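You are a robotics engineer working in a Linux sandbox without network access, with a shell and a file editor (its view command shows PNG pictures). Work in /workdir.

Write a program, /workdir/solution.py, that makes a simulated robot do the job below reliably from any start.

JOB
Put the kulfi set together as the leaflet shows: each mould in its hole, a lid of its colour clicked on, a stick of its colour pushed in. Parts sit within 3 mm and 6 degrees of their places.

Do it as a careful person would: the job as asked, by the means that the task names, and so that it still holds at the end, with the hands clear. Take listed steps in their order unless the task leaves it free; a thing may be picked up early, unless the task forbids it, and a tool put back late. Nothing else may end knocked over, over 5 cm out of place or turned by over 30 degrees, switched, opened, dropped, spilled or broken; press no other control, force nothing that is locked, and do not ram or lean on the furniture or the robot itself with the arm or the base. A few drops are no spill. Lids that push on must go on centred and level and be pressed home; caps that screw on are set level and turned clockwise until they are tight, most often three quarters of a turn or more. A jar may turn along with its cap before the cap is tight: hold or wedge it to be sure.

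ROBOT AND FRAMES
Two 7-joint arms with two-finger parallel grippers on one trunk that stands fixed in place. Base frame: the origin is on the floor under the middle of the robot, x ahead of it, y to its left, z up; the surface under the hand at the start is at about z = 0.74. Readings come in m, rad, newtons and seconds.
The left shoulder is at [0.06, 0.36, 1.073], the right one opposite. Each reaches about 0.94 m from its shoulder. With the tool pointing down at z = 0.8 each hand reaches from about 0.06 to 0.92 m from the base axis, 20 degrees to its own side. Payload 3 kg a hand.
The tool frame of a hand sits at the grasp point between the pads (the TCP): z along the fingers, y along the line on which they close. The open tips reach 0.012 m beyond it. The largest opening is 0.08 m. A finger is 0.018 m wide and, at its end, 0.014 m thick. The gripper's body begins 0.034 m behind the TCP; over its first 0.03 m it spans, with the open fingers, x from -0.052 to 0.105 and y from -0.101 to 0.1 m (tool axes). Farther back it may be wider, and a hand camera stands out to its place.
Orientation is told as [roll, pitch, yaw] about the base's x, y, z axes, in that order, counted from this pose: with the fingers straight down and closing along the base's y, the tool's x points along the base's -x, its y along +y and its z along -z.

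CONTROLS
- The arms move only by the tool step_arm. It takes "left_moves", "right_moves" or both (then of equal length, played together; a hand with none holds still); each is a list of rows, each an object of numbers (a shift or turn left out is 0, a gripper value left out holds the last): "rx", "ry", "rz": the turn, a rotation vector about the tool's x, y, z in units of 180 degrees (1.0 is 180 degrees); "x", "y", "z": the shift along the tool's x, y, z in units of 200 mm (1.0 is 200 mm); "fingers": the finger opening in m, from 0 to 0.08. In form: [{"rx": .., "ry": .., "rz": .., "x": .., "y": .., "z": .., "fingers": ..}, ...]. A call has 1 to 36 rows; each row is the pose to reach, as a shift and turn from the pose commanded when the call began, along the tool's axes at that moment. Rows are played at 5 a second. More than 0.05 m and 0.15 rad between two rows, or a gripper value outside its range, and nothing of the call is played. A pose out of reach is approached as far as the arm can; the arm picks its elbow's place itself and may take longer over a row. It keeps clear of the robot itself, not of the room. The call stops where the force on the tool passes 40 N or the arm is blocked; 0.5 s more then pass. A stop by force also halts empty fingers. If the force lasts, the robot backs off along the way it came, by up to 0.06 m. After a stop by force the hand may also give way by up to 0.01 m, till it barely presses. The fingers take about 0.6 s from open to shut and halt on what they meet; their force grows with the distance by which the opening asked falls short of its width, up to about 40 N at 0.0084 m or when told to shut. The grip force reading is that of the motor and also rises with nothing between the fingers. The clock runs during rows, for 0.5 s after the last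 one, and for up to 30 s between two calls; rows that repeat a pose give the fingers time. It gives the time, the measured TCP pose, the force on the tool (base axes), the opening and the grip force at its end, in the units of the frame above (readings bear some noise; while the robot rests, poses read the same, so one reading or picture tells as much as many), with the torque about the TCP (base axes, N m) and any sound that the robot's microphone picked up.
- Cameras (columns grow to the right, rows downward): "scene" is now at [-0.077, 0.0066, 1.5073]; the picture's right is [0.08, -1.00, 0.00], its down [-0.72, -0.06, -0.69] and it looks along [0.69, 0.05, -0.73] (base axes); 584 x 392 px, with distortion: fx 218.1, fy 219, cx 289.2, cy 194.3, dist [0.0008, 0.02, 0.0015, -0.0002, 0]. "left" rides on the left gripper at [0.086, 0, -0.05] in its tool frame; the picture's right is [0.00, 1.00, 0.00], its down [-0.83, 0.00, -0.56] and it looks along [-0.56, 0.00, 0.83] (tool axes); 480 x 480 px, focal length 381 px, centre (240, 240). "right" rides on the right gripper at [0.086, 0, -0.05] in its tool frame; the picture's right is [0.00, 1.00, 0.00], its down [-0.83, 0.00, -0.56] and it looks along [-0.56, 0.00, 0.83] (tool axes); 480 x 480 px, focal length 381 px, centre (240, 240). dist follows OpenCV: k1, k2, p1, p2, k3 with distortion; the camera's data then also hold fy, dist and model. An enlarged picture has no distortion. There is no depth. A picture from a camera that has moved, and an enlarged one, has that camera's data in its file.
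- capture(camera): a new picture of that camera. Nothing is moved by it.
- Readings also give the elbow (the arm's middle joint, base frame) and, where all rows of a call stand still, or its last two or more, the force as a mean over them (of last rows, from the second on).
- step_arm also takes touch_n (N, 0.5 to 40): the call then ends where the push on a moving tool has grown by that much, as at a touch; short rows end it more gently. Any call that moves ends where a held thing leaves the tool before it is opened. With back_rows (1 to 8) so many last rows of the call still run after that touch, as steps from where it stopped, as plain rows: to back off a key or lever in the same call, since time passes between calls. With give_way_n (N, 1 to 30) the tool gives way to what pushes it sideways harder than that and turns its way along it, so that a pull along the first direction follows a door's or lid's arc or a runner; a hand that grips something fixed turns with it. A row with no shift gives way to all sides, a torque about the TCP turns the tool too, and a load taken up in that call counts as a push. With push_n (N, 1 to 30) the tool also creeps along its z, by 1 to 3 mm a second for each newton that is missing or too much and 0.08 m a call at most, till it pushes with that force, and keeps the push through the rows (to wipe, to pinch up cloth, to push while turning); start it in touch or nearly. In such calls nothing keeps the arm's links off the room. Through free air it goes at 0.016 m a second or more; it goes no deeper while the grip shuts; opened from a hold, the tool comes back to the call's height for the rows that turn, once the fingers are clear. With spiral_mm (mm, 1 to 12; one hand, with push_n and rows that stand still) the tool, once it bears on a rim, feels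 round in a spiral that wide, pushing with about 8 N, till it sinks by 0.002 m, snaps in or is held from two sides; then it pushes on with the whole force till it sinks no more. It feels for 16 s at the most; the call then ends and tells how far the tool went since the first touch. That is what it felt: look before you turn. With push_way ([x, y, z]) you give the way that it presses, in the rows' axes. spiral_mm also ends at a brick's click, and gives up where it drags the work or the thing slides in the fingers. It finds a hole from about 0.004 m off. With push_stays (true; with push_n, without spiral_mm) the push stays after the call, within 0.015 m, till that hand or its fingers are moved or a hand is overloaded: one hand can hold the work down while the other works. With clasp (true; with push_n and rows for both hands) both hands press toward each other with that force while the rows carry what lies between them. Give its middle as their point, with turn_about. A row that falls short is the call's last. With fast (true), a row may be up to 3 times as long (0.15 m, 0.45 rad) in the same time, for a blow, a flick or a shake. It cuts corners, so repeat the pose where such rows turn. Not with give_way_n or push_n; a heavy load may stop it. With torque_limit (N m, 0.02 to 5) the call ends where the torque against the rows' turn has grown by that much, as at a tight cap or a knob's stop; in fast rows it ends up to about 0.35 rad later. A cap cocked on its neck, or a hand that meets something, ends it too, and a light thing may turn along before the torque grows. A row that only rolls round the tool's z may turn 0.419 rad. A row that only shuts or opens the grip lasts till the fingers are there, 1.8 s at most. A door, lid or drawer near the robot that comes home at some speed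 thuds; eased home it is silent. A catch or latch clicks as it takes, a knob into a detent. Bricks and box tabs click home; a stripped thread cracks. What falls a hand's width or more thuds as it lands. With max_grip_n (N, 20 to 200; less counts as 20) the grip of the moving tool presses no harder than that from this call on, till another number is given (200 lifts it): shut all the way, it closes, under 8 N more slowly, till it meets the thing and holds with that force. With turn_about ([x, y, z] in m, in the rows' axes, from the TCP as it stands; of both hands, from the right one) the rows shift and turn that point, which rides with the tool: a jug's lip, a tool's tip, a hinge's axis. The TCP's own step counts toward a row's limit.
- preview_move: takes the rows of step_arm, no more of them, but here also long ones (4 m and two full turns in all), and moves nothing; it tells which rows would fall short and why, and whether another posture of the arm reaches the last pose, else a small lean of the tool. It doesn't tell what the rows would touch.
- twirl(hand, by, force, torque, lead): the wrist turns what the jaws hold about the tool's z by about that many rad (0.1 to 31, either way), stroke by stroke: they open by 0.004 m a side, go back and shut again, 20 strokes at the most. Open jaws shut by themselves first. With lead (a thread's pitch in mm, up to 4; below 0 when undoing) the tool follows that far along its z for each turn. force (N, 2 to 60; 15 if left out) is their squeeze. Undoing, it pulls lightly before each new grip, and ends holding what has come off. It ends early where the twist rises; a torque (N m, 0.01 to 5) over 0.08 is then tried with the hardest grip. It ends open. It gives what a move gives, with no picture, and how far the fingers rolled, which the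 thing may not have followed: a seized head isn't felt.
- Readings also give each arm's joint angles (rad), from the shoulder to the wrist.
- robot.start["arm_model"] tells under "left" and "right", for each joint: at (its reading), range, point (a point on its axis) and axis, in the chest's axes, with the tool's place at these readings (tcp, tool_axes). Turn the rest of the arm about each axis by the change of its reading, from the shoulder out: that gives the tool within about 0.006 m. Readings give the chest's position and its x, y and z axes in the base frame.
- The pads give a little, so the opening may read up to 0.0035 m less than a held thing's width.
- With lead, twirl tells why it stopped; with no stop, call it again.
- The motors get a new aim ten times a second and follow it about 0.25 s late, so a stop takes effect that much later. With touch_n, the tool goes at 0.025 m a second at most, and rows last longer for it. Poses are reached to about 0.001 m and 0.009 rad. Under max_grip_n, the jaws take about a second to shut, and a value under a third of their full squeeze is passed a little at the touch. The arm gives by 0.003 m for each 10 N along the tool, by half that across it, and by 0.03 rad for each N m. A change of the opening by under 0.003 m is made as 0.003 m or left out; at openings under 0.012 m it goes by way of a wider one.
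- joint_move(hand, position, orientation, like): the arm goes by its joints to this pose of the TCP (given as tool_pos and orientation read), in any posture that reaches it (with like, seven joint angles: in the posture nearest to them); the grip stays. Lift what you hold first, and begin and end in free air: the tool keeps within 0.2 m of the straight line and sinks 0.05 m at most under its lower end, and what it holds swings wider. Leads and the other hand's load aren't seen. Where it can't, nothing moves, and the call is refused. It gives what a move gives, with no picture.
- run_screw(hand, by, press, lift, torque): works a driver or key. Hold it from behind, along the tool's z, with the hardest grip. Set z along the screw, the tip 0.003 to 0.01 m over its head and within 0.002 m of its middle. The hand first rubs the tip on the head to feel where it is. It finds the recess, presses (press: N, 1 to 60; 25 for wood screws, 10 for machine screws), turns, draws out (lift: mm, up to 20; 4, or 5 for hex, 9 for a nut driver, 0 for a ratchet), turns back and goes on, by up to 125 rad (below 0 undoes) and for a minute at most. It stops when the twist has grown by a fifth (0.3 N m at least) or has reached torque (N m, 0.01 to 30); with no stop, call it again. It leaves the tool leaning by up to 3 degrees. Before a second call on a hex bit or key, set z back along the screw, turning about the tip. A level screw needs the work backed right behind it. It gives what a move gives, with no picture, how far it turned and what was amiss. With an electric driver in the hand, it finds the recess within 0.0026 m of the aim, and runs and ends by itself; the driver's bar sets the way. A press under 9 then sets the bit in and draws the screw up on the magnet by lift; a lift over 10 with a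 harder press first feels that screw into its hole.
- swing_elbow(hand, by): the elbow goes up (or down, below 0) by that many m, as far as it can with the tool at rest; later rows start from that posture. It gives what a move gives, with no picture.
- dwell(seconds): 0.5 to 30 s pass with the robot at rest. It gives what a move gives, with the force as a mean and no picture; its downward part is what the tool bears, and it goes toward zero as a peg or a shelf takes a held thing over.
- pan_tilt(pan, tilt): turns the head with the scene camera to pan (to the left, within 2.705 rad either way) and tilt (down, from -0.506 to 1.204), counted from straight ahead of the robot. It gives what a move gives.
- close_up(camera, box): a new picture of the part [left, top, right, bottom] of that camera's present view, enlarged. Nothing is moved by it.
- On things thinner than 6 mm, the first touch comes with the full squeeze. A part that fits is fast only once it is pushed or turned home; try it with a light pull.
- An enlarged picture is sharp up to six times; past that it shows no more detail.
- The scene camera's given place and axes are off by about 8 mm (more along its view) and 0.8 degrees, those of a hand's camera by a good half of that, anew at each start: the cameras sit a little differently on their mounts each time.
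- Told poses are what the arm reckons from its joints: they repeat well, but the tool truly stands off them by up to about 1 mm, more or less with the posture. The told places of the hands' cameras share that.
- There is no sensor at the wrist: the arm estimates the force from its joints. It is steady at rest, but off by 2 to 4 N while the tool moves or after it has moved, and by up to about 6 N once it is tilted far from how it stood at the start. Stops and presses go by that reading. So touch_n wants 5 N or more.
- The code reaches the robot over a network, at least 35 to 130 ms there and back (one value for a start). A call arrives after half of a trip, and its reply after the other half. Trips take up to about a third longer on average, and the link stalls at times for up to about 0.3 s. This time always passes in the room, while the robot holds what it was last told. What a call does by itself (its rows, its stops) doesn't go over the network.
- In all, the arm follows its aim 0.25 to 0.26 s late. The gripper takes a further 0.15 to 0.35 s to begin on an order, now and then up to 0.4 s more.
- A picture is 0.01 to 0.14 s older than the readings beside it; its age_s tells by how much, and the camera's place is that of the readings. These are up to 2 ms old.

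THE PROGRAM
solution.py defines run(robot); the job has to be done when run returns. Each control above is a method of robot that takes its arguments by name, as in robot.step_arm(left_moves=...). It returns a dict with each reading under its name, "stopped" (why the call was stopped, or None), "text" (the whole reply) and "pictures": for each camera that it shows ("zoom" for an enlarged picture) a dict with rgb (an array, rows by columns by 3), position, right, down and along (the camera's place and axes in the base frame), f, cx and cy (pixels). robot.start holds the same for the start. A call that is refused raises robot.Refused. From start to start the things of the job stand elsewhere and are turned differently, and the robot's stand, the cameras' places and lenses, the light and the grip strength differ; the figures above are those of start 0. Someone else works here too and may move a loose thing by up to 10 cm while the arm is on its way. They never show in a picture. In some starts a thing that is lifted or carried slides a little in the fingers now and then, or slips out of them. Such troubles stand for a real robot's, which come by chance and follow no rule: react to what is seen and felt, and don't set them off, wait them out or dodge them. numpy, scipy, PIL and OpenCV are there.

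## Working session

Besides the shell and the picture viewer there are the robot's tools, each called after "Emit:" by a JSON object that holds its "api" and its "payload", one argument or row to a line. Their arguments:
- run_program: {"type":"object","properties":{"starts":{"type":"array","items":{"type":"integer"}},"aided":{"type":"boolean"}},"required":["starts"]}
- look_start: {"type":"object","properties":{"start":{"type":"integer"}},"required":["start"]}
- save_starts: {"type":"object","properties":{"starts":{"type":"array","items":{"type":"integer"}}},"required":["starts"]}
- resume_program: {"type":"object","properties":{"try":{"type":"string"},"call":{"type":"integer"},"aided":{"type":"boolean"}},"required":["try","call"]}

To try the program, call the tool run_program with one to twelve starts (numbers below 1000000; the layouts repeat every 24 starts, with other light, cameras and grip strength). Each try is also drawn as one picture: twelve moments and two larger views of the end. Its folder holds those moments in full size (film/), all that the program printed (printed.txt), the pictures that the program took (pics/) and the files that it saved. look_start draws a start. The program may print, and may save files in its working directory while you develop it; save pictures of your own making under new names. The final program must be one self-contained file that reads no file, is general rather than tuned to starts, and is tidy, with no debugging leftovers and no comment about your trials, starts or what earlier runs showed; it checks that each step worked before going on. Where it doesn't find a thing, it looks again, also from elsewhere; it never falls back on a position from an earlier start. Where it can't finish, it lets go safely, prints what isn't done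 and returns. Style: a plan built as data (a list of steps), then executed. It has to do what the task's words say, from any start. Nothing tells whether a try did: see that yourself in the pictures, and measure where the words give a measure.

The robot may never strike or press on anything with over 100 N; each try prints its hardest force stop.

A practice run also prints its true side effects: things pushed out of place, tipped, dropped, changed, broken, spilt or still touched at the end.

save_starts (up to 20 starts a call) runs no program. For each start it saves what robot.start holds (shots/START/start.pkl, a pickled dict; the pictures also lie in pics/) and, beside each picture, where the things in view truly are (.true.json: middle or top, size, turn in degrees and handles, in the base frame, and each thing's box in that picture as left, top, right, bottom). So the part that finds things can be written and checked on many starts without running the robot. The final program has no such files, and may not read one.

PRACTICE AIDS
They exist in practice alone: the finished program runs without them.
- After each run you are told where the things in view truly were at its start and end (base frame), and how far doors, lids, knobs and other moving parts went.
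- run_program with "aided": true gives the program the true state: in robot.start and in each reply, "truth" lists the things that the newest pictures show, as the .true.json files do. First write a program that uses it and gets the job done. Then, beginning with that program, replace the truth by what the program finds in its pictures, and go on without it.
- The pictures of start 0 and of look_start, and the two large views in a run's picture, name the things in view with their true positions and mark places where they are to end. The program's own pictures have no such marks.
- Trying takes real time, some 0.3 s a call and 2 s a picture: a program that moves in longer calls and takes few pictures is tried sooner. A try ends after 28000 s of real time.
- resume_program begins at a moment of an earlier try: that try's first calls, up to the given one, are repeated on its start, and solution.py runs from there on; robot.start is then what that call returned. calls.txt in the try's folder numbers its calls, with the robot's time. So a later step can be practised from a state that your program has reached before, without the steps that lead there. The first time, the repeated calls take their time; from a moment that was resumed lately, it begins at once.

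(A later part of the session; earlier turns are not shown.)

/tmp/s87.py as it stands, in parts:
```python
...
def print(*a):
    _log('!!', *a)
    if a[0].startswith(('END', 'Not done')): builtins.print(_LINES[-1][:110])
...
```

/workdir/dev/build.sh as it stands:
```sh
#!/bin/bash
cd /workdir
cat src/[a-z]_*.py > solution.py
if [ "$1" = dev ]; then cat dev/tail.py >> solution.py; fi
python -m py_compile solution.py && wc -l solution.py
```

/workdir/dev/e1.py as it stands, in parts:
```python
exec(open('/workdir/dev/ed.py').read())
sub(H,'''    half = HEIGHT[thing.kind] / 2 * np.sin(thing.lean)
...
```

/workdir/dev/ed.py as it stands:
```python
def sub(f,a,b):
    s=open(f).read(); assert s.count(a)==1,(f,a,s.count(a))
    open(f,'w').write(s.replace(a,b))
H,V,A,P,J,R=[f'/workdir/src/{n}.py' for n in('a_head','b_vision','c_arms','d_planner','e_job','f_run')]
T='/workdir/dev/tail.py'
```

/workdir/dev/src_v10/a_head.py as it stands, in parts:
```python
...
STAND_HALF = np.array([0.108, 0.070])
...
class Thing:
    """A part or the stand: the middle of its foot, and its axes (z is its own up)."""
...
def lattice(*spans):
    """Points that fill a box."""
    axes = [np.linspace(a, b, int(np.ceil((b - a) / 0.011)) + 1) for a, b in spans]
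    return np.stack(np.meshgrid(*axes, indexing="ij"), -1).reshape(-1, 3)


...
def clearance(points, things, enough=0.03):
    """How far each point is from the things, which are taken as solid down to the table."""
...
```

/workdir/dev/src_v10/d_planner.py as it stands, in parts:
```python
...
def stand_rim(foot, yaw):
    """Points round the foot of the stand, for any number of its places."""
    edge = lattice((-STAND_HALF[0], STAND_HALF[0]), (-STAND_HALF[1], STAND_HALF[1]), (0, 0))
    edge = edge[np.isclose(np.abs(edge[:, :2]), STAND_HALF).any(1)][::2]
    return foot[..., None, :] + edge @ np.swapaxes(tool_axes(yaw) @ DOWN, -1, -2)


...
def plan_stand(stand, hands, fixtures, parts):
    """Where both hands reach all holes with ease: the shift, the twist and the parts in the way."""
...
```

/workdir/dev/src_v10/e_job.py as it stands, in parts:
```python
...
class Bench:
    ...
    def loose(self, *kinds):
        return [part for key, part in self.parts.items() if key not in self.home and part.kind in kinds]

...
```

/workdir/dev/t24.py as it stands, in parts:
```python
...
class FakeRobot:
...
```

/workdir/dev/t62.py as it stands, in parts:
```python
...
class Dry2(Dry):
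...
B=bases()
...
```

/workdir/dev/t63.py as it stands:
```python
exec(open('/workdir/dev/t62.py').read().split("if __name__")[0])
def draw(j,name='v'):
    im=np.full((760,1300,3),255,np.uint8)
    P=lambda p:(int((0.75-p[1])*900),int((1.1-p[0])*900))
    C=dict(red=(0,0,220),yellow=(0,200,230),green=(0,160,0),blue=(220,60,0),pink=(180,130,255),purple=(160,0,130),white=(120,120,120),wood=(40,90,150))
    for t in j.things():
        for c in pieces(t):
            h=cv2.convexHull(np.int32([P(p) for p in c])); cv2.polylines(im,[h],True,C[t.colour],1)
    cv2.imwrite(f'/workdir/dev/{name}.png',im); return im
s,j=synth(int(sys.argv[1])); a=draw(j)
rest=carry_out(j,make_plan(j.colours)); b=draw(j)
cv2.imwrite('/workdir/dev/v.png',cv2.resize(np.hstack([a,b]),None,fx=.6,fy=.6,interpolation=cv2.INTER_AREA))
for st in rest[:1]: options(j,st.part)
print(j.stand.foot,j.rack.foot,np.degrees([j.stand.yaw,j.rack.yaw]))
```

View /workdir/dev/v.png

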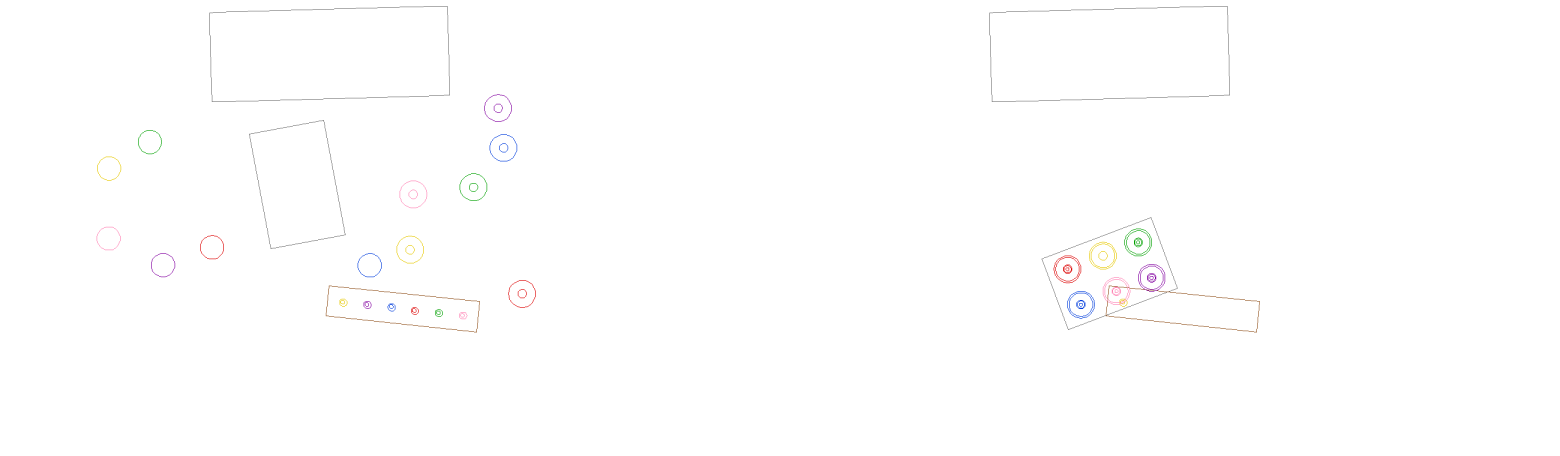

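```bash
cd /workdir; python - <<'E'
exec(open('dev/ed.py').read())
sub(P,'''    edge = lattice((-STAND_HALF[0], STAND_HALF[0]), (-STAND_HALF[1], STAND_HALF[1]), (0, 0))
    edge = edge[np.isclose(np.abs(edge[:, :2]), STAND_HALF).any(1)][::2]
''','''    corners = np.array([(1, 1, 0), (-1, 1, 0), (-1, -1, 0), (1, -1, 0)]) * [*STAND_HALF, 0]
    edge = np.linspace(corners, np.roll(corners, 1, axis=0), 12, endpoint=False).reshape(-1, 3)
''')
E
python dev/t63.py 40 | uniq; cat dev/o1.txt dev/o2.txt | grep -c DRAG; cat > dev/t64.py <<'E'
# gap between stand and rack after the planned move, for the real layouts
exec(open('/workdir/dev/t62.py').read().split("if __name__")[0])
for s,(T,spots) in B.items():
    T=[Thing(**t) for t in T]; j=Dry2(FakeRobot()); j.stand,j.rack,j.leaflet=T[:3]; j.parts={t.key:t for t in T[3:]}
    sh,tw,bl=plan_stand(j.stand,j.hands,[j.rack,j.leaflet]+j.loose('stick'),j.loose('mould','lid'))
    f=j.stand.foot+sh
    print(s,f[:2],'yaw %.0f'%np.degrees(j.stand.yaw+tw),'gap %.0f'%(1e3*clearance(stand_rim(f,j.stand.yaw+tw),[j.rack],0.2).min()),len(bl),end=' | ')
E
python dev/t64.py
```

```text
[0.68 0.14 0.74] [0.53 0.   0.74] [-49.26  84.  ]
6
0 [0.67 0.07] yaw -55 gap 18 0 | 1 [0.72 0.02] yaw -95 gap 26 0 | 2 [ 0.68 -0.01] yaw -103 gap 16 1 | 3 [0.68 0.04] yaw -63 gap 18 0 | 4 [0.67 0.02] yaw -100 gap 19 0 | 5 [0.67 0.02] yaw -180 gap 16 0 | 6 [0.69 0.01] yaw -58 gap 28 0 | 7 [0.66 0.01] yaw -106 gap 20 0 | 8 [0.69 0.06] yaw -86 gap 81 0 | 9 [0.64 0.05] yaw -89 gap 36 0 | 10 [0.67 0.06] yaw -51 gap 16 0 | 11 [ 0.73 -0.02] yaw -87 gap 22 0 | 12 [ 0.69 -0.02] yaw -108 gap 77 0 | 13 [0.66 0.06] yaw -87 gap 17 1 | 14 [0.68 0.04] yaw -70 gap 15 0 | 15 [0.69 0.03] yaw -85 gap 27 0 | 16 [0.73 0.02] yaw -84 gap 20 1 | 17 [ 0.7 -0. ] yaw -97 gap 96 0 | 18 [0.66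 0.06] yaw -84 gap 15 0 | 19 [0.65 0.03] yaw -105 gap 18 0 | 20 [0.7  0.02] yaw -70 gap 16 0 | 21 [ 0.69 -0.06] yaw 84 gap 22 4 | 22 [ 0.68 -0.05] yaw -138 gap 19 0 | 23 [0.71 0.  ] yaw -94 gap 32 0 | 
```

```bash
cd /workdir; dev/build.sh dev; export OMP_NUM_THREADS=1 OPENBLAS_NUM_THREADS=1; nohup python dev/t62.py 200 300 > dev/o1.txt 2>&1 &
```

```text
2069 solution.py
```

Emit:
{"api": "run_program", "payload": {
  "starts": [136,138,139,140,141,142,143,145,147,157,158,165],
  "aided": true
}}

```text
start 136: the program ran to its end; ended at 829 s after 476 calls; force stops 0; side effects: none; picture: runs/049_start136/film.png
truly, at the start (base frame, m): kulfi stand middle [0.805, 0.171, 0.765], turned -14.0 degrees; red mould middle [0.518, 0.199, 0.78], turned 55.0 degrees; red stick middle [0.602, 0.074, 0.791], turned -90.0 degrees; yellow mould middle [0.754, 0.447, 0.78], turned 176.0 degrees; yellow stick middle [0.601, 0.209, 0.791], turned -90.0 degrees; green mould middle [0.831, 0.359, 0.78], turned -44.0 degrees; green stick middle [0.602, 0.029, 0.791], turned -90.0 degrees; blue mould middle [0.623, 0.41, 0.78], turned 25.0 degrees; blue stick middle [0.602, 0.119, 0.791], turned -90.0 degrees; pink mould middle [0.939, 0.469, 0.78], turned 137.0 degrees; pink stick middle [0.602, -0.016, 0.791], turned -90.0 degrees; purple mould middle [0.728, 0.625, 0.78], turned -72.0 degrees; purple stick middle [0.601, 0.164, 0.791], turned -90.0 degrees; red lid middle [0.872, -0.263, 0.749], turned 156.0 degrees; yellow lid middle [0.639, -0.215, 0.749], turned 163.0 degrees; green lid middle [0.743, -0.021, 0.749], turned 50.0 degrees
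truly, at the end (base frame, m): kulfi stand middle [0.731, 0.021, 0.765], turned -84.0 degrees; red mould middle [0.758, 0.095, 0.788], turned 35.0 degrees; red stick middle [0.758, 0.095, 0.826], turned -90.0 degrees; yellow mould middle [0.766, 0.024, 0.788], turned 148.0 degrees; yellow stick middle [0.766, 0.024, 0.826], turned -99.0 degrees; green mould middle [0.774, -0.045, 0.788], turned -57.0 degrees; green stick middle [0.774, -0.046, 0.826], turned -100.0 degrees; blue mould middle [0.688, 0.086, 0.788], turned 27.0 degrees; blue stick middle [0.688, 0.085, 0.826], turned -90.0 degrees; pink mould middle [0.696, 0.017, 0.788], turned 97.0 degrees; pink stick middle [0.697, 0.016, 0.826], turned -80.0 degrees; purple mould middle [0.704, -0.053, 0.788], turned -92.0 degrees; purple stick middle [0.704, -0.053, 0.826], turned -100.0 degrees; red lid middle [0.758, 0.095, 0.829], turned -174.0 degrees; yellow lid middle [0.766, 0.024, 0.829], turned 154.0 degrees; green lid middle [0.774, -0.045, 0.829], turned 45.0 degrees
[828s p173] !! END cpu 132 home 18

start 138: the program ran to its end; ended at 808 s after 484 calls; force stops 0; side effects: none; picture: runs/049_start138/film.png
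truly, at the start (base frame, m): kulfi stand middle [0.721, 0.14, 0.765], turned -95.0 degrees; red mould middle [0.591, 0.409, 0.78], turned 84.0 degrees; red stick middle [0.539, 0.07, 0.791], turned -89.0 degrees; yellow mould middle [0.791, 0.31, 0.78], turned -120.0 degrees; yellow stick middle [0.536, 0.205, 0.791], turned -89.0 degrees; green mould middle [0.709, 0.369, 0.78], turned -24.0 degrees; green stick middle [0.54, 0.025, 0.791], turned -89.0 degrees; blue mould middle [0.785, 0.458, 0.78], turned 29.0 degrees; blue stick middle [0.538, 0.115, 0.791], turned -89.0 degrees; pink mould middle [0.658, 0.499, 0.78], turned -173.0 degrees; pink stick middle [0.541, -0.02, 0.791], turned -89.0 degrees; purple mould middle [0.564, 0.288, 0.78], turned -136.0 degrees; purple stick middle [0.537, 0.16, 0.791], turned -89.0 degrees; red lid middle [0.636, -0.113, 0.749], turned 14.0 degrees; yellow lid middle [0.554, -0.118, 0.749], turned 89.0 degrees; green lid middle [0.777, -0.059, 0.749], turned -24.0 degrees
truly, at the end (base frame, m): kulfi stand middle [0.66, 0.038, 0.765], turned -94.0 degrees; red mould middle [0.701, 0.106, 0.788], turned 55.0 degrees; red stick middle [0.701, 0.105, 0.826], turned -79.0 degrees; yellow mould middle [0.696, 0.036, 0.788], turned -175.0 degrees; yellow stick middle [0.696, 0.035, 0.826], turned -99.0 degrees; green mould middle [0.69, -0.034, 0.788], turned -66.0 degrees; green stick middle [0.69, -0.034, 0.826], turned -89.0 degrees; blue mould middle [0.63, 0.111, 0.788], turned -31.0 degrees; blue stick middle [0.63, 0.111, 0.826], turned -89.0 degrees; pink mould middle [0.626, 0.041, 0.788], turned 157.0 degrees; pink stick middle [0.626, 0.04, 0.826], turned -109.0 degrees; purple mould middle [0.62, -0.029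, 0.788], turned -135.0 degrees; purple stick middle [0.62, -0.03, 0.826], turned -100.0 degrees; red lid middle [0.701, 0.106, 0.829], turned -25.0 degrees; yellow lid middle [0.696, 0.036, 0.829], turned 62.0 degrees; green lid middle [0.69, -0.034, 0.829], turned -124.0 degrees
[808s p183] !! END cpu 128 home 18

start 139: the program ran to its end; ended at 749 s after 430 calls; force stops 0; side effects: none; picture: runs/049_start139/film.png
truly, at the start (base frame, m): kulfi stand middle [0.727, 0.094, 0.765], turned -115.0 degrees; red mould middle [0.49, 0.263, 0.78], turned -127.0 degrees; red stick middle [0.515, 0.03, 0.791], turned -94.0 degrees; yellow mould middle [0.645, 0.314, 0.78], turned -116.0 degrees; yellow stick middle [0.525, 0.164, 0.791], turned -94.0 degrees; green mould middle [0.575, 0.389, 0.78], turned 124.0 degrees; green stick middle [0.512, -0.015, 0.791], turned -94.0 degrees; blue mould middle [0.722, 0.402, 0.78], turned -58.0 degrees; blue stick middle [0.518, 0.074, 0.791], turned -94.0 degrees; pink mould middle [0.568, 0.305, 0.78], turned 30.0 degrees; pink stick middle [0.508, -0.06, 0.791], turned -94.0 degrees; purple mould middle [0.794, 0.356, 0.78], turned 67.0 degrees; purple stick middle [0.522, 0.119, 0.791], turned -94.0 degrees; red lid middle [0.629, -0.238, 0.749], turned -69.0 degrees; yellow lid middle [0.849, -0.415, 0.749], turned 116.0 degrees; green lid middle [0.711, -0.386, 0.749], turned 36.0 degrees
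truly, at the end (base frame, m): kulfi stand middle [0.652, 0.02, 0.765], turned -106.0 degrees; red mould middle [0.705, 0.078, 0.788], turned -138.0 degrees; red stick middle [0.706, 0.078, 0.826], turned -84.0 degrees; yellow mould middle [0.686, 0.011, 0.788], turned -136.0 degrees; yellow stick middle [0.686, 0.011, 0.826], turned -95.0 degrees; green mould middle [0.667, -0.057, 0.788], turned 82.0 degrees; green stick middle [0.668, -0.057, 0.826], turned -94.0 degrees; blue mould middle [0.637, 0.097, 0.788], turned -87.0 degrees; blue stick middle [0.638, 0.097, 0.826], turned -83.0 degrees; pink mould middle [0.619, 0.029, 0.788], turned 10.0 degrees; pink stick middle [0.62, 0.03, 0.826], turned -84.0 degrees; purple mould middle [0.6, -0.038, 0.788], turned 47.0 degrees; purple stick middle [0.6, -0.038, 0.826], turned -106.0 degrees; red lid middle [0.705, 0.078, 0.829], turned -101.0 degrees; yellow lid middle [0.686, 0.011, 0.829], turned -143.0 degrees; green lid middle [0.667, -0.057, 0.829], turned 26.0 degrees
[749s p159] !! END cpu 114 home 18

start 140: the program ran to its end; ended at 881 s after 504 calls; force stops 0; side effects: none; picture: runs/049_start140/film.png
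truly, at the start (base frame, m): kulfi stand middle [0.742, 0.07, 0.765], turned 160.0 degrees; red mould middle [0.688, 0.232, 0.78], turned 34.0 degrees; red stick middle [0.548, 0.08, 0.791], turned -95.0 degrees; yellow mould middle [0.655, 0.313, 0.78], turned -161.0 degrees; yellow stick middle [0.559, 0.214, 0.791], turned -95.0 degrees; green mould middle [0.85, 0.352, 0.78], turned 137.0 degrees; green stick middle [0.544, 0.035, 0.791], turned -95.0 degrees; blue mould middle [0.62, 0.46, 0.78], turned 83.0 degrees; blue stick middle [0.552, 0.125, 0.791], turned -95.0 degrees; pink mould middle [0.489, 0.323, 0.78], turned 179.0 degrees; pink stick middle [0.541, -0.01, 0.791], turned -95.0 degrees; purple mould middle [0.459, 0.186, 0.78], turned -148.0 degrees; purple stick middle [0.555, 0.169, 0.791], turned -95.0 degrees; red lid middle [0.834, -0.202, 0.749], turned -151.0 degrees; yellow lid middle [0.81, -0.109, 0.749], turned 137.0 degrees; green lid middle [0.5, -0.199, 0.749], turned 172.0 degrees
truly, at the end (base frame, m): kulfi stand middle [0.695, 0.022, 0.765], turned 109.0 degrees; red mould middle [0.707, 0.099, 0.788], turned 25.0 degrees; red stick middle [0.707, 0.1, 0.826], turned -84.0 degrees; yellow mould middle [0.729, 0.033, 0.788], turned 180.0 degrees; yellow stick middle [0.729, 0.033, 0.826], turned -104.0 degrees; green mould middle [0.751, -0.034, 0.788], turned 108.0 degrees; green stick middle [0.751, -0.034, 0.826], turned -105.0 degrees; blue mould middle [0.64, 0.077, 0.788], turned 2.0 degrees; blue stick middle [0.641, 0.076, 0.826], turned -95.0 degrees; pink mould middle [0.662, 0.01, 0.788], turned 118.0 degrees; pink stick middle [0.662, 0.01, 0.826], turned -94.0 degrees; purple mould middle [0.686, -0.056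, 0.788], turned 172.0 degrees; purple stick middle [0.686, -0.056, 0.826], turned -106.0 degrees; red lid middle [0.707, 0.099, 0.829], turned -124.0 degrees; yellow lid middle [0.729, 0.033, 0.829], turned 155.0 degrees; green lid middle [0.751, -0.034, 0.829], turned 174.0 degrees
[881s p191] !! END cpu 138 home 18

start 141: the program ran to its end; ended at 880 s after 486 calls; force stops 0; side effects: none; picture: runs/049_start141/film.png
truly, at the start (base frame, m): kulfi stand middle [0.826, 0.119, 0.765], turned -6.0 degrees; red mould middle [0.601, 0.44, 0.78], turned 107.0 degrees; red stick middle [0.621, 0.191, 0.791], turned -87.0 degrees; yellow mould middle [0.785, 0.295, 0.78], turned 136.0 degrees; yellow stick middle [0.613, 0.326, 0.791], turned -87.0 degrees; green mould middle [0.678, 0.51, 0.78], turned 107.0 degrees; green stick middle [0.623, 0.146, 0.791], turned -87.0 degrees; blue mould middle [0.888, 0.278, 0.78], turned -178.0 degrees; blue stick middle [0.618, 0.236, 0.791], turned -87.0 degrees; pink mould middle [0.907, 0.416, 0.78], turned 166.0 degrees; pink stick middle [0.625, 0.102, 0.791], turned -87.0 degrees; purple mould middle [0.701, 0.432, 0.78], turned 159.0 degrees; purple stick middle [0.616, 0.281, 0.791], turned -87.0 degrees; red lid middle [0.647, -0.183, 0.749], turned 94.0 degrees; yellow lid middle [0.676, -0.084, 0.749], turned 68.0 degrees; green lid middle [0.64, 0.014, 0.749], turned 121.0 degrees
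truly, at the end (base frame, m): kulfi stand middle [0.722, -0.016, 0.765], turned 64.0 degrees; red mould middle [0.784, 0.031, 0.788], turned 75.0 degrees; red stick middle [0.783, 0.031, 0.826], turned -57.0 degrees; yellow mould middle [0.753, -0.031, 0.788], turned 116.0 degrees; yellow stick middle [0.753, -0.031, 0.826], turned -69.0 degrees; green mould middle [0.722, -0.094, 0.788], turned 98.0 degrees; green stick middle [0.723, -0.094, 0.826], turned -107.0 degrees; blue mould middle [0.72, 0.061, 0.788], turned 122.0 degrees; blue stick middle [0.721, 0.061, 0.826], turned -98.0 degrees; pink mould middle [0.69, -0.001, 0.788], turned 86.0 degrees; pink stick middle [0.691, -0.001, 0.826], turned -86.0 degrees; purple mould middle [0.659, -0.063, 0.788], turned 120.0 degrees; purple stick middle [0.66, -0.064, 0.826], turned -117.0 degrees; red lid middle [0.784, 0.031, 0.829], turned 64.0 degrees; yellow lid middle [0.753, -0.031, 0.829], turned 108.0 degrees; green lid middle [0.722, -0.094, 0.829], turned 142.0 degrees
[880s p177] !! END cpu 132 home 18

start 142: the program ran to its end; ended at 820 s after 459 calls; force stops 0; side effects: none; picture: runs/049_start142/film.png
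truly, at the start (base frame, m): kulfi stand middle [0.752, -0.053, 0.765], turned -148.0 degrees; red mould middle [0.524, 0.272, 0.78], turned -116.0 degrees; red stick middle [0.502, -0.085, 0.791], turned -94.0 degrees; yellow mould middle [0.742, 0.103, 0.78], turned 11.0 degrees; yellow stick middle [0.511, 0.05, 0.791], turned -94.0 degrees; green mould middle [0.737, 0.176, 0.78], turned 44.0 degrees; green stick middle [0.499, -0.13, 0.791], turned -94.0 degrees; blue mould middle [0.613, 0.172, 0.78], turned -111.0 degrees; blue stick middle [0.505, -0.04, 0.791], turned -94.0 degrees; pink mould middle [0.503, 0.198, 0.78], turned 14.0 degrees; pink stick middle [0.497, -0.175, 0.791], turned -94.0 degrees; purple mould middle [0.625, 0.335, 0.78], turned -143.0 degrees; purple stick middle [0.508, 0.005, 0.791], turned -94.0 degrees; red lid middle [0.721, -0.39, 0.749], turned -168.0 degrees; yellow lid middle [0.55, -0.379, 0.749], turned 55.0 degrees; green lid middle [0.697, -0.23, 0.749], turned 44.0 degrees
truly, at the end (base frame, m): kulfi stand middle [0.678, -0.053, 0.765], turned -139.0 degrees; red mould middle [0.755, -0.032, 0.788], turned -126.0 degrees; red stick middle [0.754, -0.032, 0.826], turned -93.0 degrees; yellow mould middle [0.702, -0.079, 0.788], turned -9.0 degrees; yellow stick middle [0.702, -0.079, 0.826], turned -93.0 degrees; green mould middle [0.648, -0.125, 0.788], turned 25.0 degrees; green stick middle [0.649, -0.125, 0.826], turned -93.0 degrees; blue mould middle [0.708, 0.02, 0.788], turned -120.0 degrees; blue stick middle [0.708, 0.019, 0.826], turned -94.0 degrees; pink mould middle [0.656, -0.027, 0.788], turned -7.0 degrees; pink stick middle [0.656, -0.027, 0.826], turned -73.0 degrees; purple mould middle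 [0.602, -0.073, 0.788], turned -173.0 degrees; purple stick middle [0.602, -0.073, 0.826], turned -94.0 degrees; red lid middle [0.755, -0.032, 0.829], turned -128.0 degrees; yellow lid middle [0.702, -0.079, 0.829], turned 95.0 degrees; green lid middle [0.648, -0.125, 0.829], turned 41.0 degrees
[820s p169] !! END cpu 131 home 18

start 143: the program ran to its end; ended at 759 s after 442 calls; force stops 0; side effects: none; picture: runs/049_start143/film.png
truly, at the start (base frame, m): kulfi stand middle [0.787, 0.004, 0.765], turned 16.0 degrees; red mould middle [0.667, 0.161, 0.78], turned 39.0 degrees; red stick middle [0.579, -0.024, 0.791], turned -90.0 degrees; yellow mould middle [0.861, 0.182, 0.78], turned 32.0 degrees; yellow stick middle [0.579, 0.111, 0.791], turned -90.0 degrees; green mould middle [0.54, 0.282, 0.78], turned 95.0 degrees; green stick middle [0.579, -0.069, 0.791], turned -90.0 degrees; blue mould middle [0.627, 0.265, 0.78], turned -93.0 degrees; blue stick middle [0.579, 0.021, 0.791], turned -90.0 degrees; pink mould middle [0.799, 0.317, 0.78], turned 112.0 degrees; pink stick middle [0.579, -0.114, 0.791], turned -90.0 degrees; purple mould middle [0.65, 0.359, 0.78], turned -74.0 degrees; purple stick middle [0.579, 0.066, 0.791], turned -90.0 degrees; red lid middle [0.601, -0.207, 0.749], turned -71.0 degrees; yellow lid middle [0.865, -0.393, 0.749], turned -119.0 degrees; green lid middle [0.835, -0.256, 0.749], turned 151.0 degrees
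truly, at the end (base frame, m): kulfi stand middle [0.711, 0.004, 0.765], turned 96.0 degrees; red mould middle [0.739, 0.078, 0.788], turned 61.0 degrees; red stick middle [0.74, 0.078, 0.826], turned -79.0 degrees; yellow mould middle [0.746, 0.008, 0.788], turned -19.0 degrees; yellow stick middle [0.746, 0.007, 0.826], turned -90.0 degrees; green mould middle [0.755, -0.061, 0.788], turned 95.0 degrees; green stick middle [0.755, -0.061, 0.826], turned -90.0 degrees; blue mould middle [0.669, 0.07, 0.788], turned -86.0 degrees; blue stick middle [0.669, 0.069, 0.826], turned -90.0 degrees; pink mould middle [0.677, 0.001, 0.788], turned 122.0 degrees; pink stick middle [0.678, 0.001, 0.826], turned -99.0 degrees; purple mould middle [0.684, -0.069, 0.788], turned -63.0 degrees; purple stick middle [0.684, -0.07, 0.826], turned -101.0 degrees; red lid middle [0.739, 0.078, 0.829], turned -82.0 degrees; yellow lid middle [0.746, 0.008, 0.829], turned -78.0 degrees; green lid middle [0.755, -0.061, 0.829], turned -169.0 degrees
[759s p161] !! END cpu 118 home 18

start 145: the program ran to its end; ended at 734 s after 433 calls; force stops 0; side effects: none; picture: runs/049_start145/film.png
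truly, at the start (base frame, m): kulfi stand middle [0.806, 0.02, 0.765], turned 165.0 degrees; red mould middle [0.67, 0.276, 0.78], turned -94.0 degrees; red stick middle [0.575, -0.042, 0.791], turned -98.0 degrees; yellow mould middle [0.649, 0.208, 0.78], turned -179.0 degrees; yellow stick middle [0.595, 0.091, 0.791], turned -98.0 degrees; green mould middle [0.765, 0.189, 0.78], turned 177.0 degrees; green stick middle [0.569, -0.087, 0.791], turned -98.0 degrees; blue mould middle [0.832, 0.336, 0.78], turned -3.0 degrees; blue stick middle [0.582, 0.002, 0.791], turned -98.0 degrees; pink mould middle [0.749, 0.368, 0.78], turned 34.0 degrees; pink stick middle [0.563, -0.131, 0.791], turned -98.0 degrees; purple mould middle [0.568, 0.277, 0.78], turned -96.0 degrees; purple stick middle [0.588, 0.047, 0.791], turned -98.0 degrees; red lid middle [0.897, -0.198, 0.749], turned 156.0 degrees; yellow lid middle [0.928, -0.325, 0.749], turned 140.0 degrees; green lid middle [0.679, -0.141, 0.749], turned -96.0 degrees
truly, at the end (base frame, m): kulfi stand middle [0.717, 0.004, 0.765], turned -105.0 degrees; red mould middle [0.768, 0.063, 0.788], turned -115.0 degrees; red stick middle [0.769, 0.064, 0.826], turned -88.0 degrees; yellow mould middle [0.751, -0.005, 0.788], turned 170.0 degrees; yellow stick middle [0.751, -0.005, 0.826], turned -119.0 degrees; green mould middle [0.734, -0.072, 0.788], turned 179.0 degrees; green stick middle [0.735, -0.073, 0.826], turned -98.0 degrees; blue mould middle [0.701, 0.08, 0.788], turned -24.0 degrees; blue stick middle [0.701, 0.08, 0.826], turned -118.0 degrees; pink mould middle [0.683, 0.013, 0.788], turned 2.0 degrees; pink stick middle [0.683, 0.012, 0.826], turned -79.0 degrees; purple mould middle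 [0.666, -0.055, 0.788], turned -113.0 degrees; purple stick middle [0.667, -0.055, 0.826], turned -97.0 degrees; red lid middle [0.768, 0.063, 0.829], turned 168.0 degrees; yellow lid middle [0.751, -0.005, 0.829], turned 167.0 degrees; green lid middle [0.734, -0.072, 0.829], turned -144.0 degrees
[734s p159] !! END cpu 116 home 18

start 147: the program ran to its end; ended at 820 s after 478 calls; force stops 0; side effects: none; picture: runs/049_start147/film.png
truly, at the start (base frame, m): kulfi stand middle [0.728, 0.043, 0.765], turned -23.0 degrees; red mould middle [0.721, 0.248, 0.78], turned -168.0 degrees; red stick middle [0.507, -0.035, 0.791], turned -98.0 degrees; yellow mould middle [0.642, 0.313, 0.78], turned -106.0 degrees; yellow stick middle [0.525, 0.099, 0.791], turned -98.0 degrees; green mould middle [0.847, 0.2, 0.78], turned -176.0 degrees; green stick middle [0.501, -0.08, 0.791], turned -98.0 degrees; blue mould middle [0.657, 0.449, 0.78], turned -99.0 degrees; blue stick middle [0.513, 0.01, 0.791], turned -98.0 degrees; pink mould middle [0.672, -0.131, 0.78], turned 97.0 degrees; pink stick middle [0.494, -0.124, 0.791], turned -98.0 degrees; purple mould middle [0.578, 0.193, 0.78], turned 86.0 degrees; purple stick middle [0.519, 0.054, 0.791], turned -98.0 degrees; red lid middle [0.848, -0.289, 0.749], turned 84.0 degrees; yellow lid middle [0.777, -0.143, 0.749], turned 131.0 degrees; green lid middle [0.61, -0.249, 0.749], turned 89.0 degrees
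truly, at the end (base frame, m): kulfi stand middle [0.683, 0.028, 0.765], turned -53.0 degrees; red mould middle [0.67, 0.105, 0.788], turned 172.0 degrees; red stick middle [0.67, 0.106, 0.826], turned -78.0 degrees; yellow mould middle [0.711, 0.048, 0.788], turned -124.0 degrees; yellow stick middle [0.711, 0.048, 0.826], turned -98.0 degrees; green mould middle [0.754, -0.007, 0.788], turned 144.0 degrees; green stick middle [0.754, -0.007, 0.826], turned -107.0 degrees; blue mould middle [0.614, 0.063, 0.788], turned -105.0 degrees; blue stick middle [0.614, 0.063, 0.826], turned -98.0 degrees; pink mould middle [0.656, 0.007, 0.788], turned 110.0 degrees; pink stick middle [0.656, 0.007, 0.826], turned -88.0 degrees; purple mould middle [0.697, -0.049, 0.788], turned 66.0 degrees; purple stick middle [0.697, -0.049, 0.826], turned -98.0 degrees; red lid middle [0.67, 0.105, 0.829], turned 133.0 degrees; yellow lid middle [0.711, 0.048, 0.829], turned 124.0 degrees; green lid middle [0.754, -0.007, 0.829], turned 109.0 degrees
[820s p181] !! END cpu 129 home 18

start 157: the program ran to its end; ended at 821 s after 451 calls; force stops 0; side effects: none; picture: runs/049_start157/film.png
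truly, at the start (base frame, m): kulfi stand middle [0.778, 0.214, 0.765], turned 73.0 degrees; red mould middle [0.685, 0.027, 0.78], turned 102.0 degrees; red stick middle [0.525, -0.02, 0.791], turned -96.0 degrees; yellow mould middle [0.633, -0.085, 0.78], turned -124.0 degrees; yellow stick middle [0.539, 0.114, 0.791], turned -96.0 degrees; green mould middle [0.523, 0.469, 0.78], turned 119.0 degrees; green stick middle [0.521, -0.065, 0.791], turned -96.0 degrees; blue mould middle [0.592, 0.395, 0.78], turned -5.0 degrees; blue stick middle [0.53, 0.025, 0.791], turned -96.0 degrees; pink mould middle [0.593, 0.301, 0.78], turned 49.0 degrees; pink stick middle [0.516, -0.109, 0.791], turned -96.0 degrees; purple mould middle [0.749, 0.41, 0.78], turned -74.0 degrees; purple stick middle [0.534, 0.07, 0.791], turned -96.0 degrees; red lid middle [0.677, -0.387, 0.749], turned -154.0 degrees; yellow lid middle [0.895, -0.19, 0.749], turned -133.0 degrees; green lid middle [0.757, -0.206, 0.749], turned -17.0 degrees
truly, at the end (base frame, m): kulfi stand middle [0.66, 0.064, 0.765], turned 92.0 degrees; red mould middle [0.693, 0.136, 0.788], turned 71.0 degrees; red stick middle [0.693, 0.136, 0.826], turned -75.0 degrees; yellow mould middle [0.695, 0.066, 0.788], turned -128.0 degrees; yellow stick middle [0.695, 0.066, 0.826], turned -96.0 degrees; green mould middle [0.698, -0.005, 0.788], turned 79.0 degrees; green stick middle [0.699, -0.005, 0.826], turned -77.0 degrees; blue mould middle [0.623, 0.132, 0.788], turned -14.0 degrees; blue stick middle [0.622, 0.132, 0.826], turned -45.0 degrees; pink mould middle [0.626, 0.062, 0.788], turned 51.0 degrees; pink stick middle [0.625, 0.061, 0.826], turned -76.0 degrees; purple mould middle [0.628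, -0.008, 0.788], turned -86.0 degrees; purple stick middle [0.628, -0.008, 0.826], turned -95.0 degrees; red lid middle [0.693, 0.136, 0.829], turned -144.0 degrees; yellow lid middle [0.695, 0.066, 0.829], turned 175.0 degrees; green lid middle [0.698, -0.005, 0.829], turned -27.0 degrees
[821s p165] !! END cpu 118 home 18

start 158: the program ran to its end; ended at 748 s after 435 calls; force stops 0; side effects: none; picture: runs/049_start158/film.png
truly, at the start (base frame, m): kulfi stand middle [0.705, 0.05, 0.765], turned -90.0 degrees; red mould middle [0.82, 0.167, 0.78], turned -20.0 degrees; red stick middle [0.526, 0.024, 0.791], turned -92.0 degrees; yellow mould middle [0.787, 0.324, 0.78], turned -120.0 degrees; yellow stick middle [0.532, 0.159, 0.791], turned -92.0 degrees; green mould middle [0.671, 0.203, 0.78], turned -22.0 degrees; green stick middle [0.525, -0.021, 0.791], turned -92.0 degrees; blue mould middle [0.529, 0.414, 0.78], turned 73.0 degrees; blue stick middle [0.528, 0.069, 0.791], turned -92.0 degrees; pink mould middle [0.559, 0.281, 0.78], turned 23.0 degrees; pink stick middle [0.523, -0.066, 0.791], turned -92.0 degrees; purple mould middle [0.636, 0.378, 0.78], turned 140.0 degrees; purple stick middle [0.53, 0.114, 0.791], turned -92.0 degrees; red lid middle [0.529, -0.389, 0.749], turned 129.0 degrees; yellow lid middle [0.483, -0.181, 0.749], turned 93.0 degrees; green lid middle [0.636, -0.295, 0.749], turned -84.0 degrees
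truly, at the end (base frame, m): kulfi stand middle [0.676, 0.036, 0.765], turned -70.0 degrees; red mould middle [0.685, 0.113, 0.788], turned -40.0 degrees; red stick middle [0.685, 0.113, 0.826], turned -80.0 degrees; yellow mould middle [0.709, 0.048, 0.788], turned -141.0 degrees; yellow stick middle [0.709, 0.047, 0.826], turned -94.0 degrees; green mould middle [0.733, -0.017, 0.788], turned -40.0 degrees; green stick middle [0.733, -0.018, 0.826], turned -102.0 degrees; blue mould middle [0.618, 0.09, 0.788], turned 6.0 degrees; blue stick middle [0.619, 0.09, 0.826], turned -82.0 degrees; pink mould middle [0.643, 0.025, 0.788], turned -33.0 degrees; pink stick middle [0.643, 0.025, 0.826], turned -91.0 degrees; purple mould middle [0.666, -0.041, 0.788], turned 73.0 degrees; purple stick middle [0.667, -0.041, 0.826], turned -103.0 degrees; red lid middle [0.685, 0.113, 0.829], turned 159.0 degrees; yellow lid middle [0.709, 0.048, 0.829], turned 92.0 degrees; green lid middle [0.733, -0.017, 0.829], turned -64.0 degrees
[748s p162] !! END cpu 126 home 18

start 165: the program ran to its end; ended at 897 s after 489 calls; force stops 0; side effects: none; picture: runs/049_start165/film.png
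truly, at the start (base frame, m): kulfi stand middle [0.826, 0.119, 0.765], turned -6.0 degrees; red mould middle [0.601, 0.44, 0.78], turned 107.0 degrees; red stick middle [0.62, 0.192, 0.791], turned -87.0 degrees; yellow mould middle [0.785, 0.295, 0.78], turned 136.0 degrees; yellow stick middle [0.613, 0.326, 0.791], turned -87.0 degrees; green mould middle [0.678, 0.511, 0.78], turned 107.0 degrees; green stick middle [0.623, 0.147, 0.791], turned -87.0 degrees; blue mould middle [0.888, 0.278, 0.78], turned -178.0 degrees; blue stick middle [0.618, 0.237, 0.791], turned -87.0 degrees; pink mould middle [0.907, 0.416, 0.78], turned 166.0 degrees; pink stick middle [0.625, 0.102, 0.791], turned -87.0 degrees; purple mould middle [0.7, 0.432, 0.78], turned 159.0 degrees; purple stick middle [0.616, 0.282, 0.791], turned -87.0 degrees; red lid middle [0.647, -0.183, 0.749], turned 94.0 degrees; yellow lid middle [0.676, -0.084, 0.749], turned 68.0 degrees; green lid middle [0.64, 0.014, 0.749], turned 121.0 degrees
truly, at the end (base frame, m): kulfi stand middle [0.724, -0.043, 0.765], turned 55.0 degrees; red mould middle [0.792, -0.006, 0.788], turned 156.0 degrees; red stick middle [0.793, -0.006, 0.826], turned -47.0 degrees; yellow mould middle [0.752, -0.064, 0.788], turned 116.0 degrees; yellow stick middle [0.752, -0.064, 0.826], turned -77.0 degrees; green mould middle [0.712, -0.12, 0.788], turned 97.0 degrees; green stick middle [0.713, -0.12, 0.826], turned -106.0 degrees; blue mould middle [0.735, 0.034, 0.788], turned 118.0 degrees; blue stick middle [0.736, 0.034, 0.826], turned -97.0 degrees; pink mould middle [0.695, -0.024, 0.788], turned 86.0 degrees; pink stick middle [0.696, -0.024, 0.826], turned -96.0 degrees; purple mould middle [0.655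, -0.08, 0.788], turned 119.0 degrees; purple stick middle [0.656, -0.081, 0.826], turned -117.0 degrees; red lid middle [0.792, -0.006, 0.829], turned 54.0 degrees; yellow lid middle [0.752, -0.064, 0.829], turned 98.0 degrees; green lid middle [0.712, -0.12, 0.829], turned 144.0 degrees
[896s p177] !! END cpu 131 home 18
```

```bash
cd /workdir; cp -r src dev/src_v11; cat dev/brief.py | head -30; python dev/brief.py 049 | grep -v 'FIND ALL$' | cut -c1-190; cat dev/o1.txt | wc -l; grep -h -E 'FAILED|!!|LETGO|Error' dev/o1.txt | cut -c1-300
```

```text
import sys,glob,re
for d in sorted(sum([glob.glob(f'/workdir/runs/{a}*') for a in sys.argv[1:]],[])):
    try: L=open(d+'/log.txt').read().split('\n')
    except FileNotFoundError: continue
    out=[]; cur=None; tries=0; notes=[]
    def flush():
        if cur and (tries>1 or notes): out.append(f'{cur} tries {tries} '+' | '.join(notes))
    for l in L:
        m=re.match(r'\[(\d+)s p(\d+)\] PICK (\w+ \w+) (\w+)',l)
        if m: flush(); cur=f'p{m[2]} {m[3]} {m[4]}'; tries=0; notes=[]
        elif 'seat off' in l: tries+=1
        elif any(k in l for k in ('SHORT','SLID','PUT','!!','FIND ALL')) and 'END' not in l and 'put together' not in l:
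            (notes if cur else out).append(l[:95])
        elif 'load sup' in l:
            s=float(re.search(r'sup ([\d.]+)',l)[1]); mv=float(re.search(r'moved ([\d.]+)',l)[1])
            if s<0.7 or mv>5: notes.append(f"load {l.split(']')[0][1:]} sup {s} mv {mv}")
        elif 'sight' in l or 'seated' in l:
            s=float(re.search(r'sup ([\d.]+)',l)[1])
            if 0<s<0.62: notes.append(l[:60])
    flush()
    print(d.split('/')[-1], L[-2][:60]); print('\n'.join('    '+o[:420] for o in out))
049_start136 [828s p173] !! END cpu 132 home 18
    p24 green lid right tries 0 [113s p28]  PUT cost 1.00 [ 578.1 -300.   740. ] lean 0 yaw 50 tilt 1
    p30 blue lid right tries 0 [153s p34]  PUT cost 1.62 [ 698.1 -420.   740. ] lean 0 yaw 40 tilt -32
    p81 green lid right tries 2 
049_start138 [808s p183] !! END cpu 128 home 18
    p89 green lid right tries 2 
    p119 pink lid right tries 2 
049_start139 [749s p159] !! END cpu 114 home 18
049_start140 [881s p191] !! END cpu 138 home 18
    p24 yellow lid right tries 0 [122s p28]  PUT cost 1.07 [ 577.4 -300.   740. ] lean 0 yaw 50 tilt 11
    p54 purple mould right tries 0 [282s p56] !! fit the purple mould: the purple mould is not where it was | [320s p68] FIND ALL | [370s p80] !! SEARCH ('mould', 'purple') ('sup 0.97 lean 0
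049_start141 [880s p177] !! END cpu 132 home 18
    p24 yellow lid right tries 0 [120s p28]  PUT cost 1.00 [ 700.6 -300.   740. ] lean 0 yaw 50 tilt 0
    p30 green lid right tries 0 [156s p34]  PUT cost 1.00 [ 620.6 -400.   740. ] lean 0 yaw 40 tilt 0
    p36 pink lid right tries 0 [191s p40]  PUT cost 1.26 [ 780.6 -400.   740. ] lean 0 yaw 40 tilt 21
049_start142 [820s p169] !! END cpu 131 home 18
    p69 green lid right tries 5 
    p82 yellow lid right tries 3 
049_start143 [759s p161] !! END cpu 118 home 18
    p83 red lid right tries 2 
049_start145 [734s p159] !! END cpu 116 home 18
    p118 yellow stick right tries 1 load 569s p122 sup 0.93 mv 10.2
049_start147 [820s p181] !! END cpu 129 home 18
    p103 red lid right tries 2 
049_start157 [821s p165] !! END cpu 118 home 18
    p24 red mould right tries 0 [122s p28]  PUT cost 1.00 [ 563.2 -500.   740. ] lean 0 yaw 30 tilt -1
049_start158 [748s p162] !! END cpu 126 home 18
    p97 pink lid right tries 3 
049_start165 [896s p177] !! END cpu 131 home 18
    p24 yellow lid right tries 0 [121s p28]  PUT cost 1.00 [ 698.7 -300.   740. ] lean 0 yaw 50 tilt 0
    p30 green lid right tries 0 [157s p34]  PUT cost 1.00 [ 618.7 -400.   740. ] lean 0 yaw 40 tilt 0
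    p36 pink lid right tries 0 [194s p40]  PUT cost 1.25 [ 778.7 -400.   740. ] lean 0 yaw 40 tilt 20
37
```

```bash
cd /workdir; python - <<'E'
import glob,re,collections
C=collections.Counter()
for d in sorted(glob.glob('runs/04[79]*')+glob.glob('runs/029*')):
    L=open(d+'/log.txt').read().split('\n'); cur=None; tries=0
    for l in L+['[0s p0] PICK x x x']:
        m=re.match(r'\[(\d+)s p(\d+)\] PICK (\w+) (\w+) (\w+)',l)
        if m:
            if cur and tries: C[cur,tries]+=1
            cur=m[4]; tries=0
        elif 'seat off' in l: tries+=1
print(sorted(C.items()))
E
awk '/PICK green lid/{f=1} /PICK yellow lid/{f=0} f' runs/049_start142/log.txt | cut -c1-150 | head -50
```

```text
[(('lid', 1), 143), (('lid', 2), 16), (('lid', 3), 5), (('lid', 4), 3), (('lid', 5), 1), (('mould', 1), 167), (('mould', 5), 1), (('stick', 1), 168)]
[343s p69] PICK green lid right cost 0.00 w 50 at [ 696.7 -229.8  740. ] lean 0 yaw 80 tilt -0
[346s p70]    sight green lid sup 0.94 shift [0.  0.2 0.5] err[-0.3  0.4  0.5]
[350s p71]    sight green lid sup 0.95 shift [-0.1 -0.4 -0.1] err[-0.4 -0.   0.4]
[353s p72]    sight green lid sup 0.96 shift [ 0.3  0.1 -0.2] err[-0.1  0.1  0.2]
[356s p73]    load sup 0.93 moved 0.6 foot [-0.3  0.1 13. ] axis [0.1 0.1] err[-0.2  0.4  0. ]
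[356s p73]  INSERT cost 0.00 [ 647.9 -124.2  820. ] yaw 80 tilt -0
[361s p74]    load sup 0.94 moved 0.2 foot [-0.2  0.  12.9] axis [-0.1  0. ] err[0.3 1.  0.3]
[361s p74]    seat off [0.1 0.8 0.5] 
[369s p75]    stop touch 7.0 heard None z 0.8389 F [0.1, 0.7, 1.0] gap 0.049
[369s p75]    servo hover [-0.6 -0.1 -0.2] end [0.6 1.2]
[370s p76]    load sup 0.94 moved 1.0 foot [ 0.8  0.2 12.5] axis [-6.6 -1.2] err[-0.1  0.   0.7]
[370s p76]    seat off [0.3 0.6 0.4] 
[370s p76]  INSERT cost 0.03 [ 647.9 -124.2  820. ] yaw 80 tilt 7
[374s p77]    load sup 0.94 moved 0.1 foot [ 0.7  0.2 12.5] axis [-6.6 -1.4] err[-0.1  0.3  0.3]
[374s p77]    seat off [0.4 0.7 0.2] 
[382s p78]    stop touch 7.0 heard None z 0.8361 F [0.7, 0.5, 1.3] gap 0.049
[382s p78]    servo hover [-0.2  0.2  0.1] end [-0.1  0.8]
[384s p79]    load sup 0.94 moved 1.3 foot [ 1.9  0.4 12.1] axis [-18.   -2.9] err[0.2 0.6 0.8]
[384s p79]    seat off [0.1 0.5 0.6] 
[384s p79]  INSERT cost 0.20 [ 647.9 -124.2  820. ] yaw 80 tilt 18
[388s p80]    load sup 0.94 moved 0.1 foot [ 1.8  0.4 12.1] axis [-17.8  -3. ] err[-0.1  0.6  0.8]
[388s p80]    seat off [0.4 0.4 0.5] 
[396s p81]    stop touch 7.0 heard None z 0.8326 F [-1.2, -0.6, 2.0] gap 0.049
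[396s p81]    servo hover [-0.3  1.  -0.3] end [ 0.7 -0.2]
[399s p81]    stop touch 26 heard snap z 0.8302 F [-0.6, -2.2, 2.8] gap 0.049
[401s p82]    seated sup 0.88 [-0.7 -0.5 -0.1] lean 0.1
```

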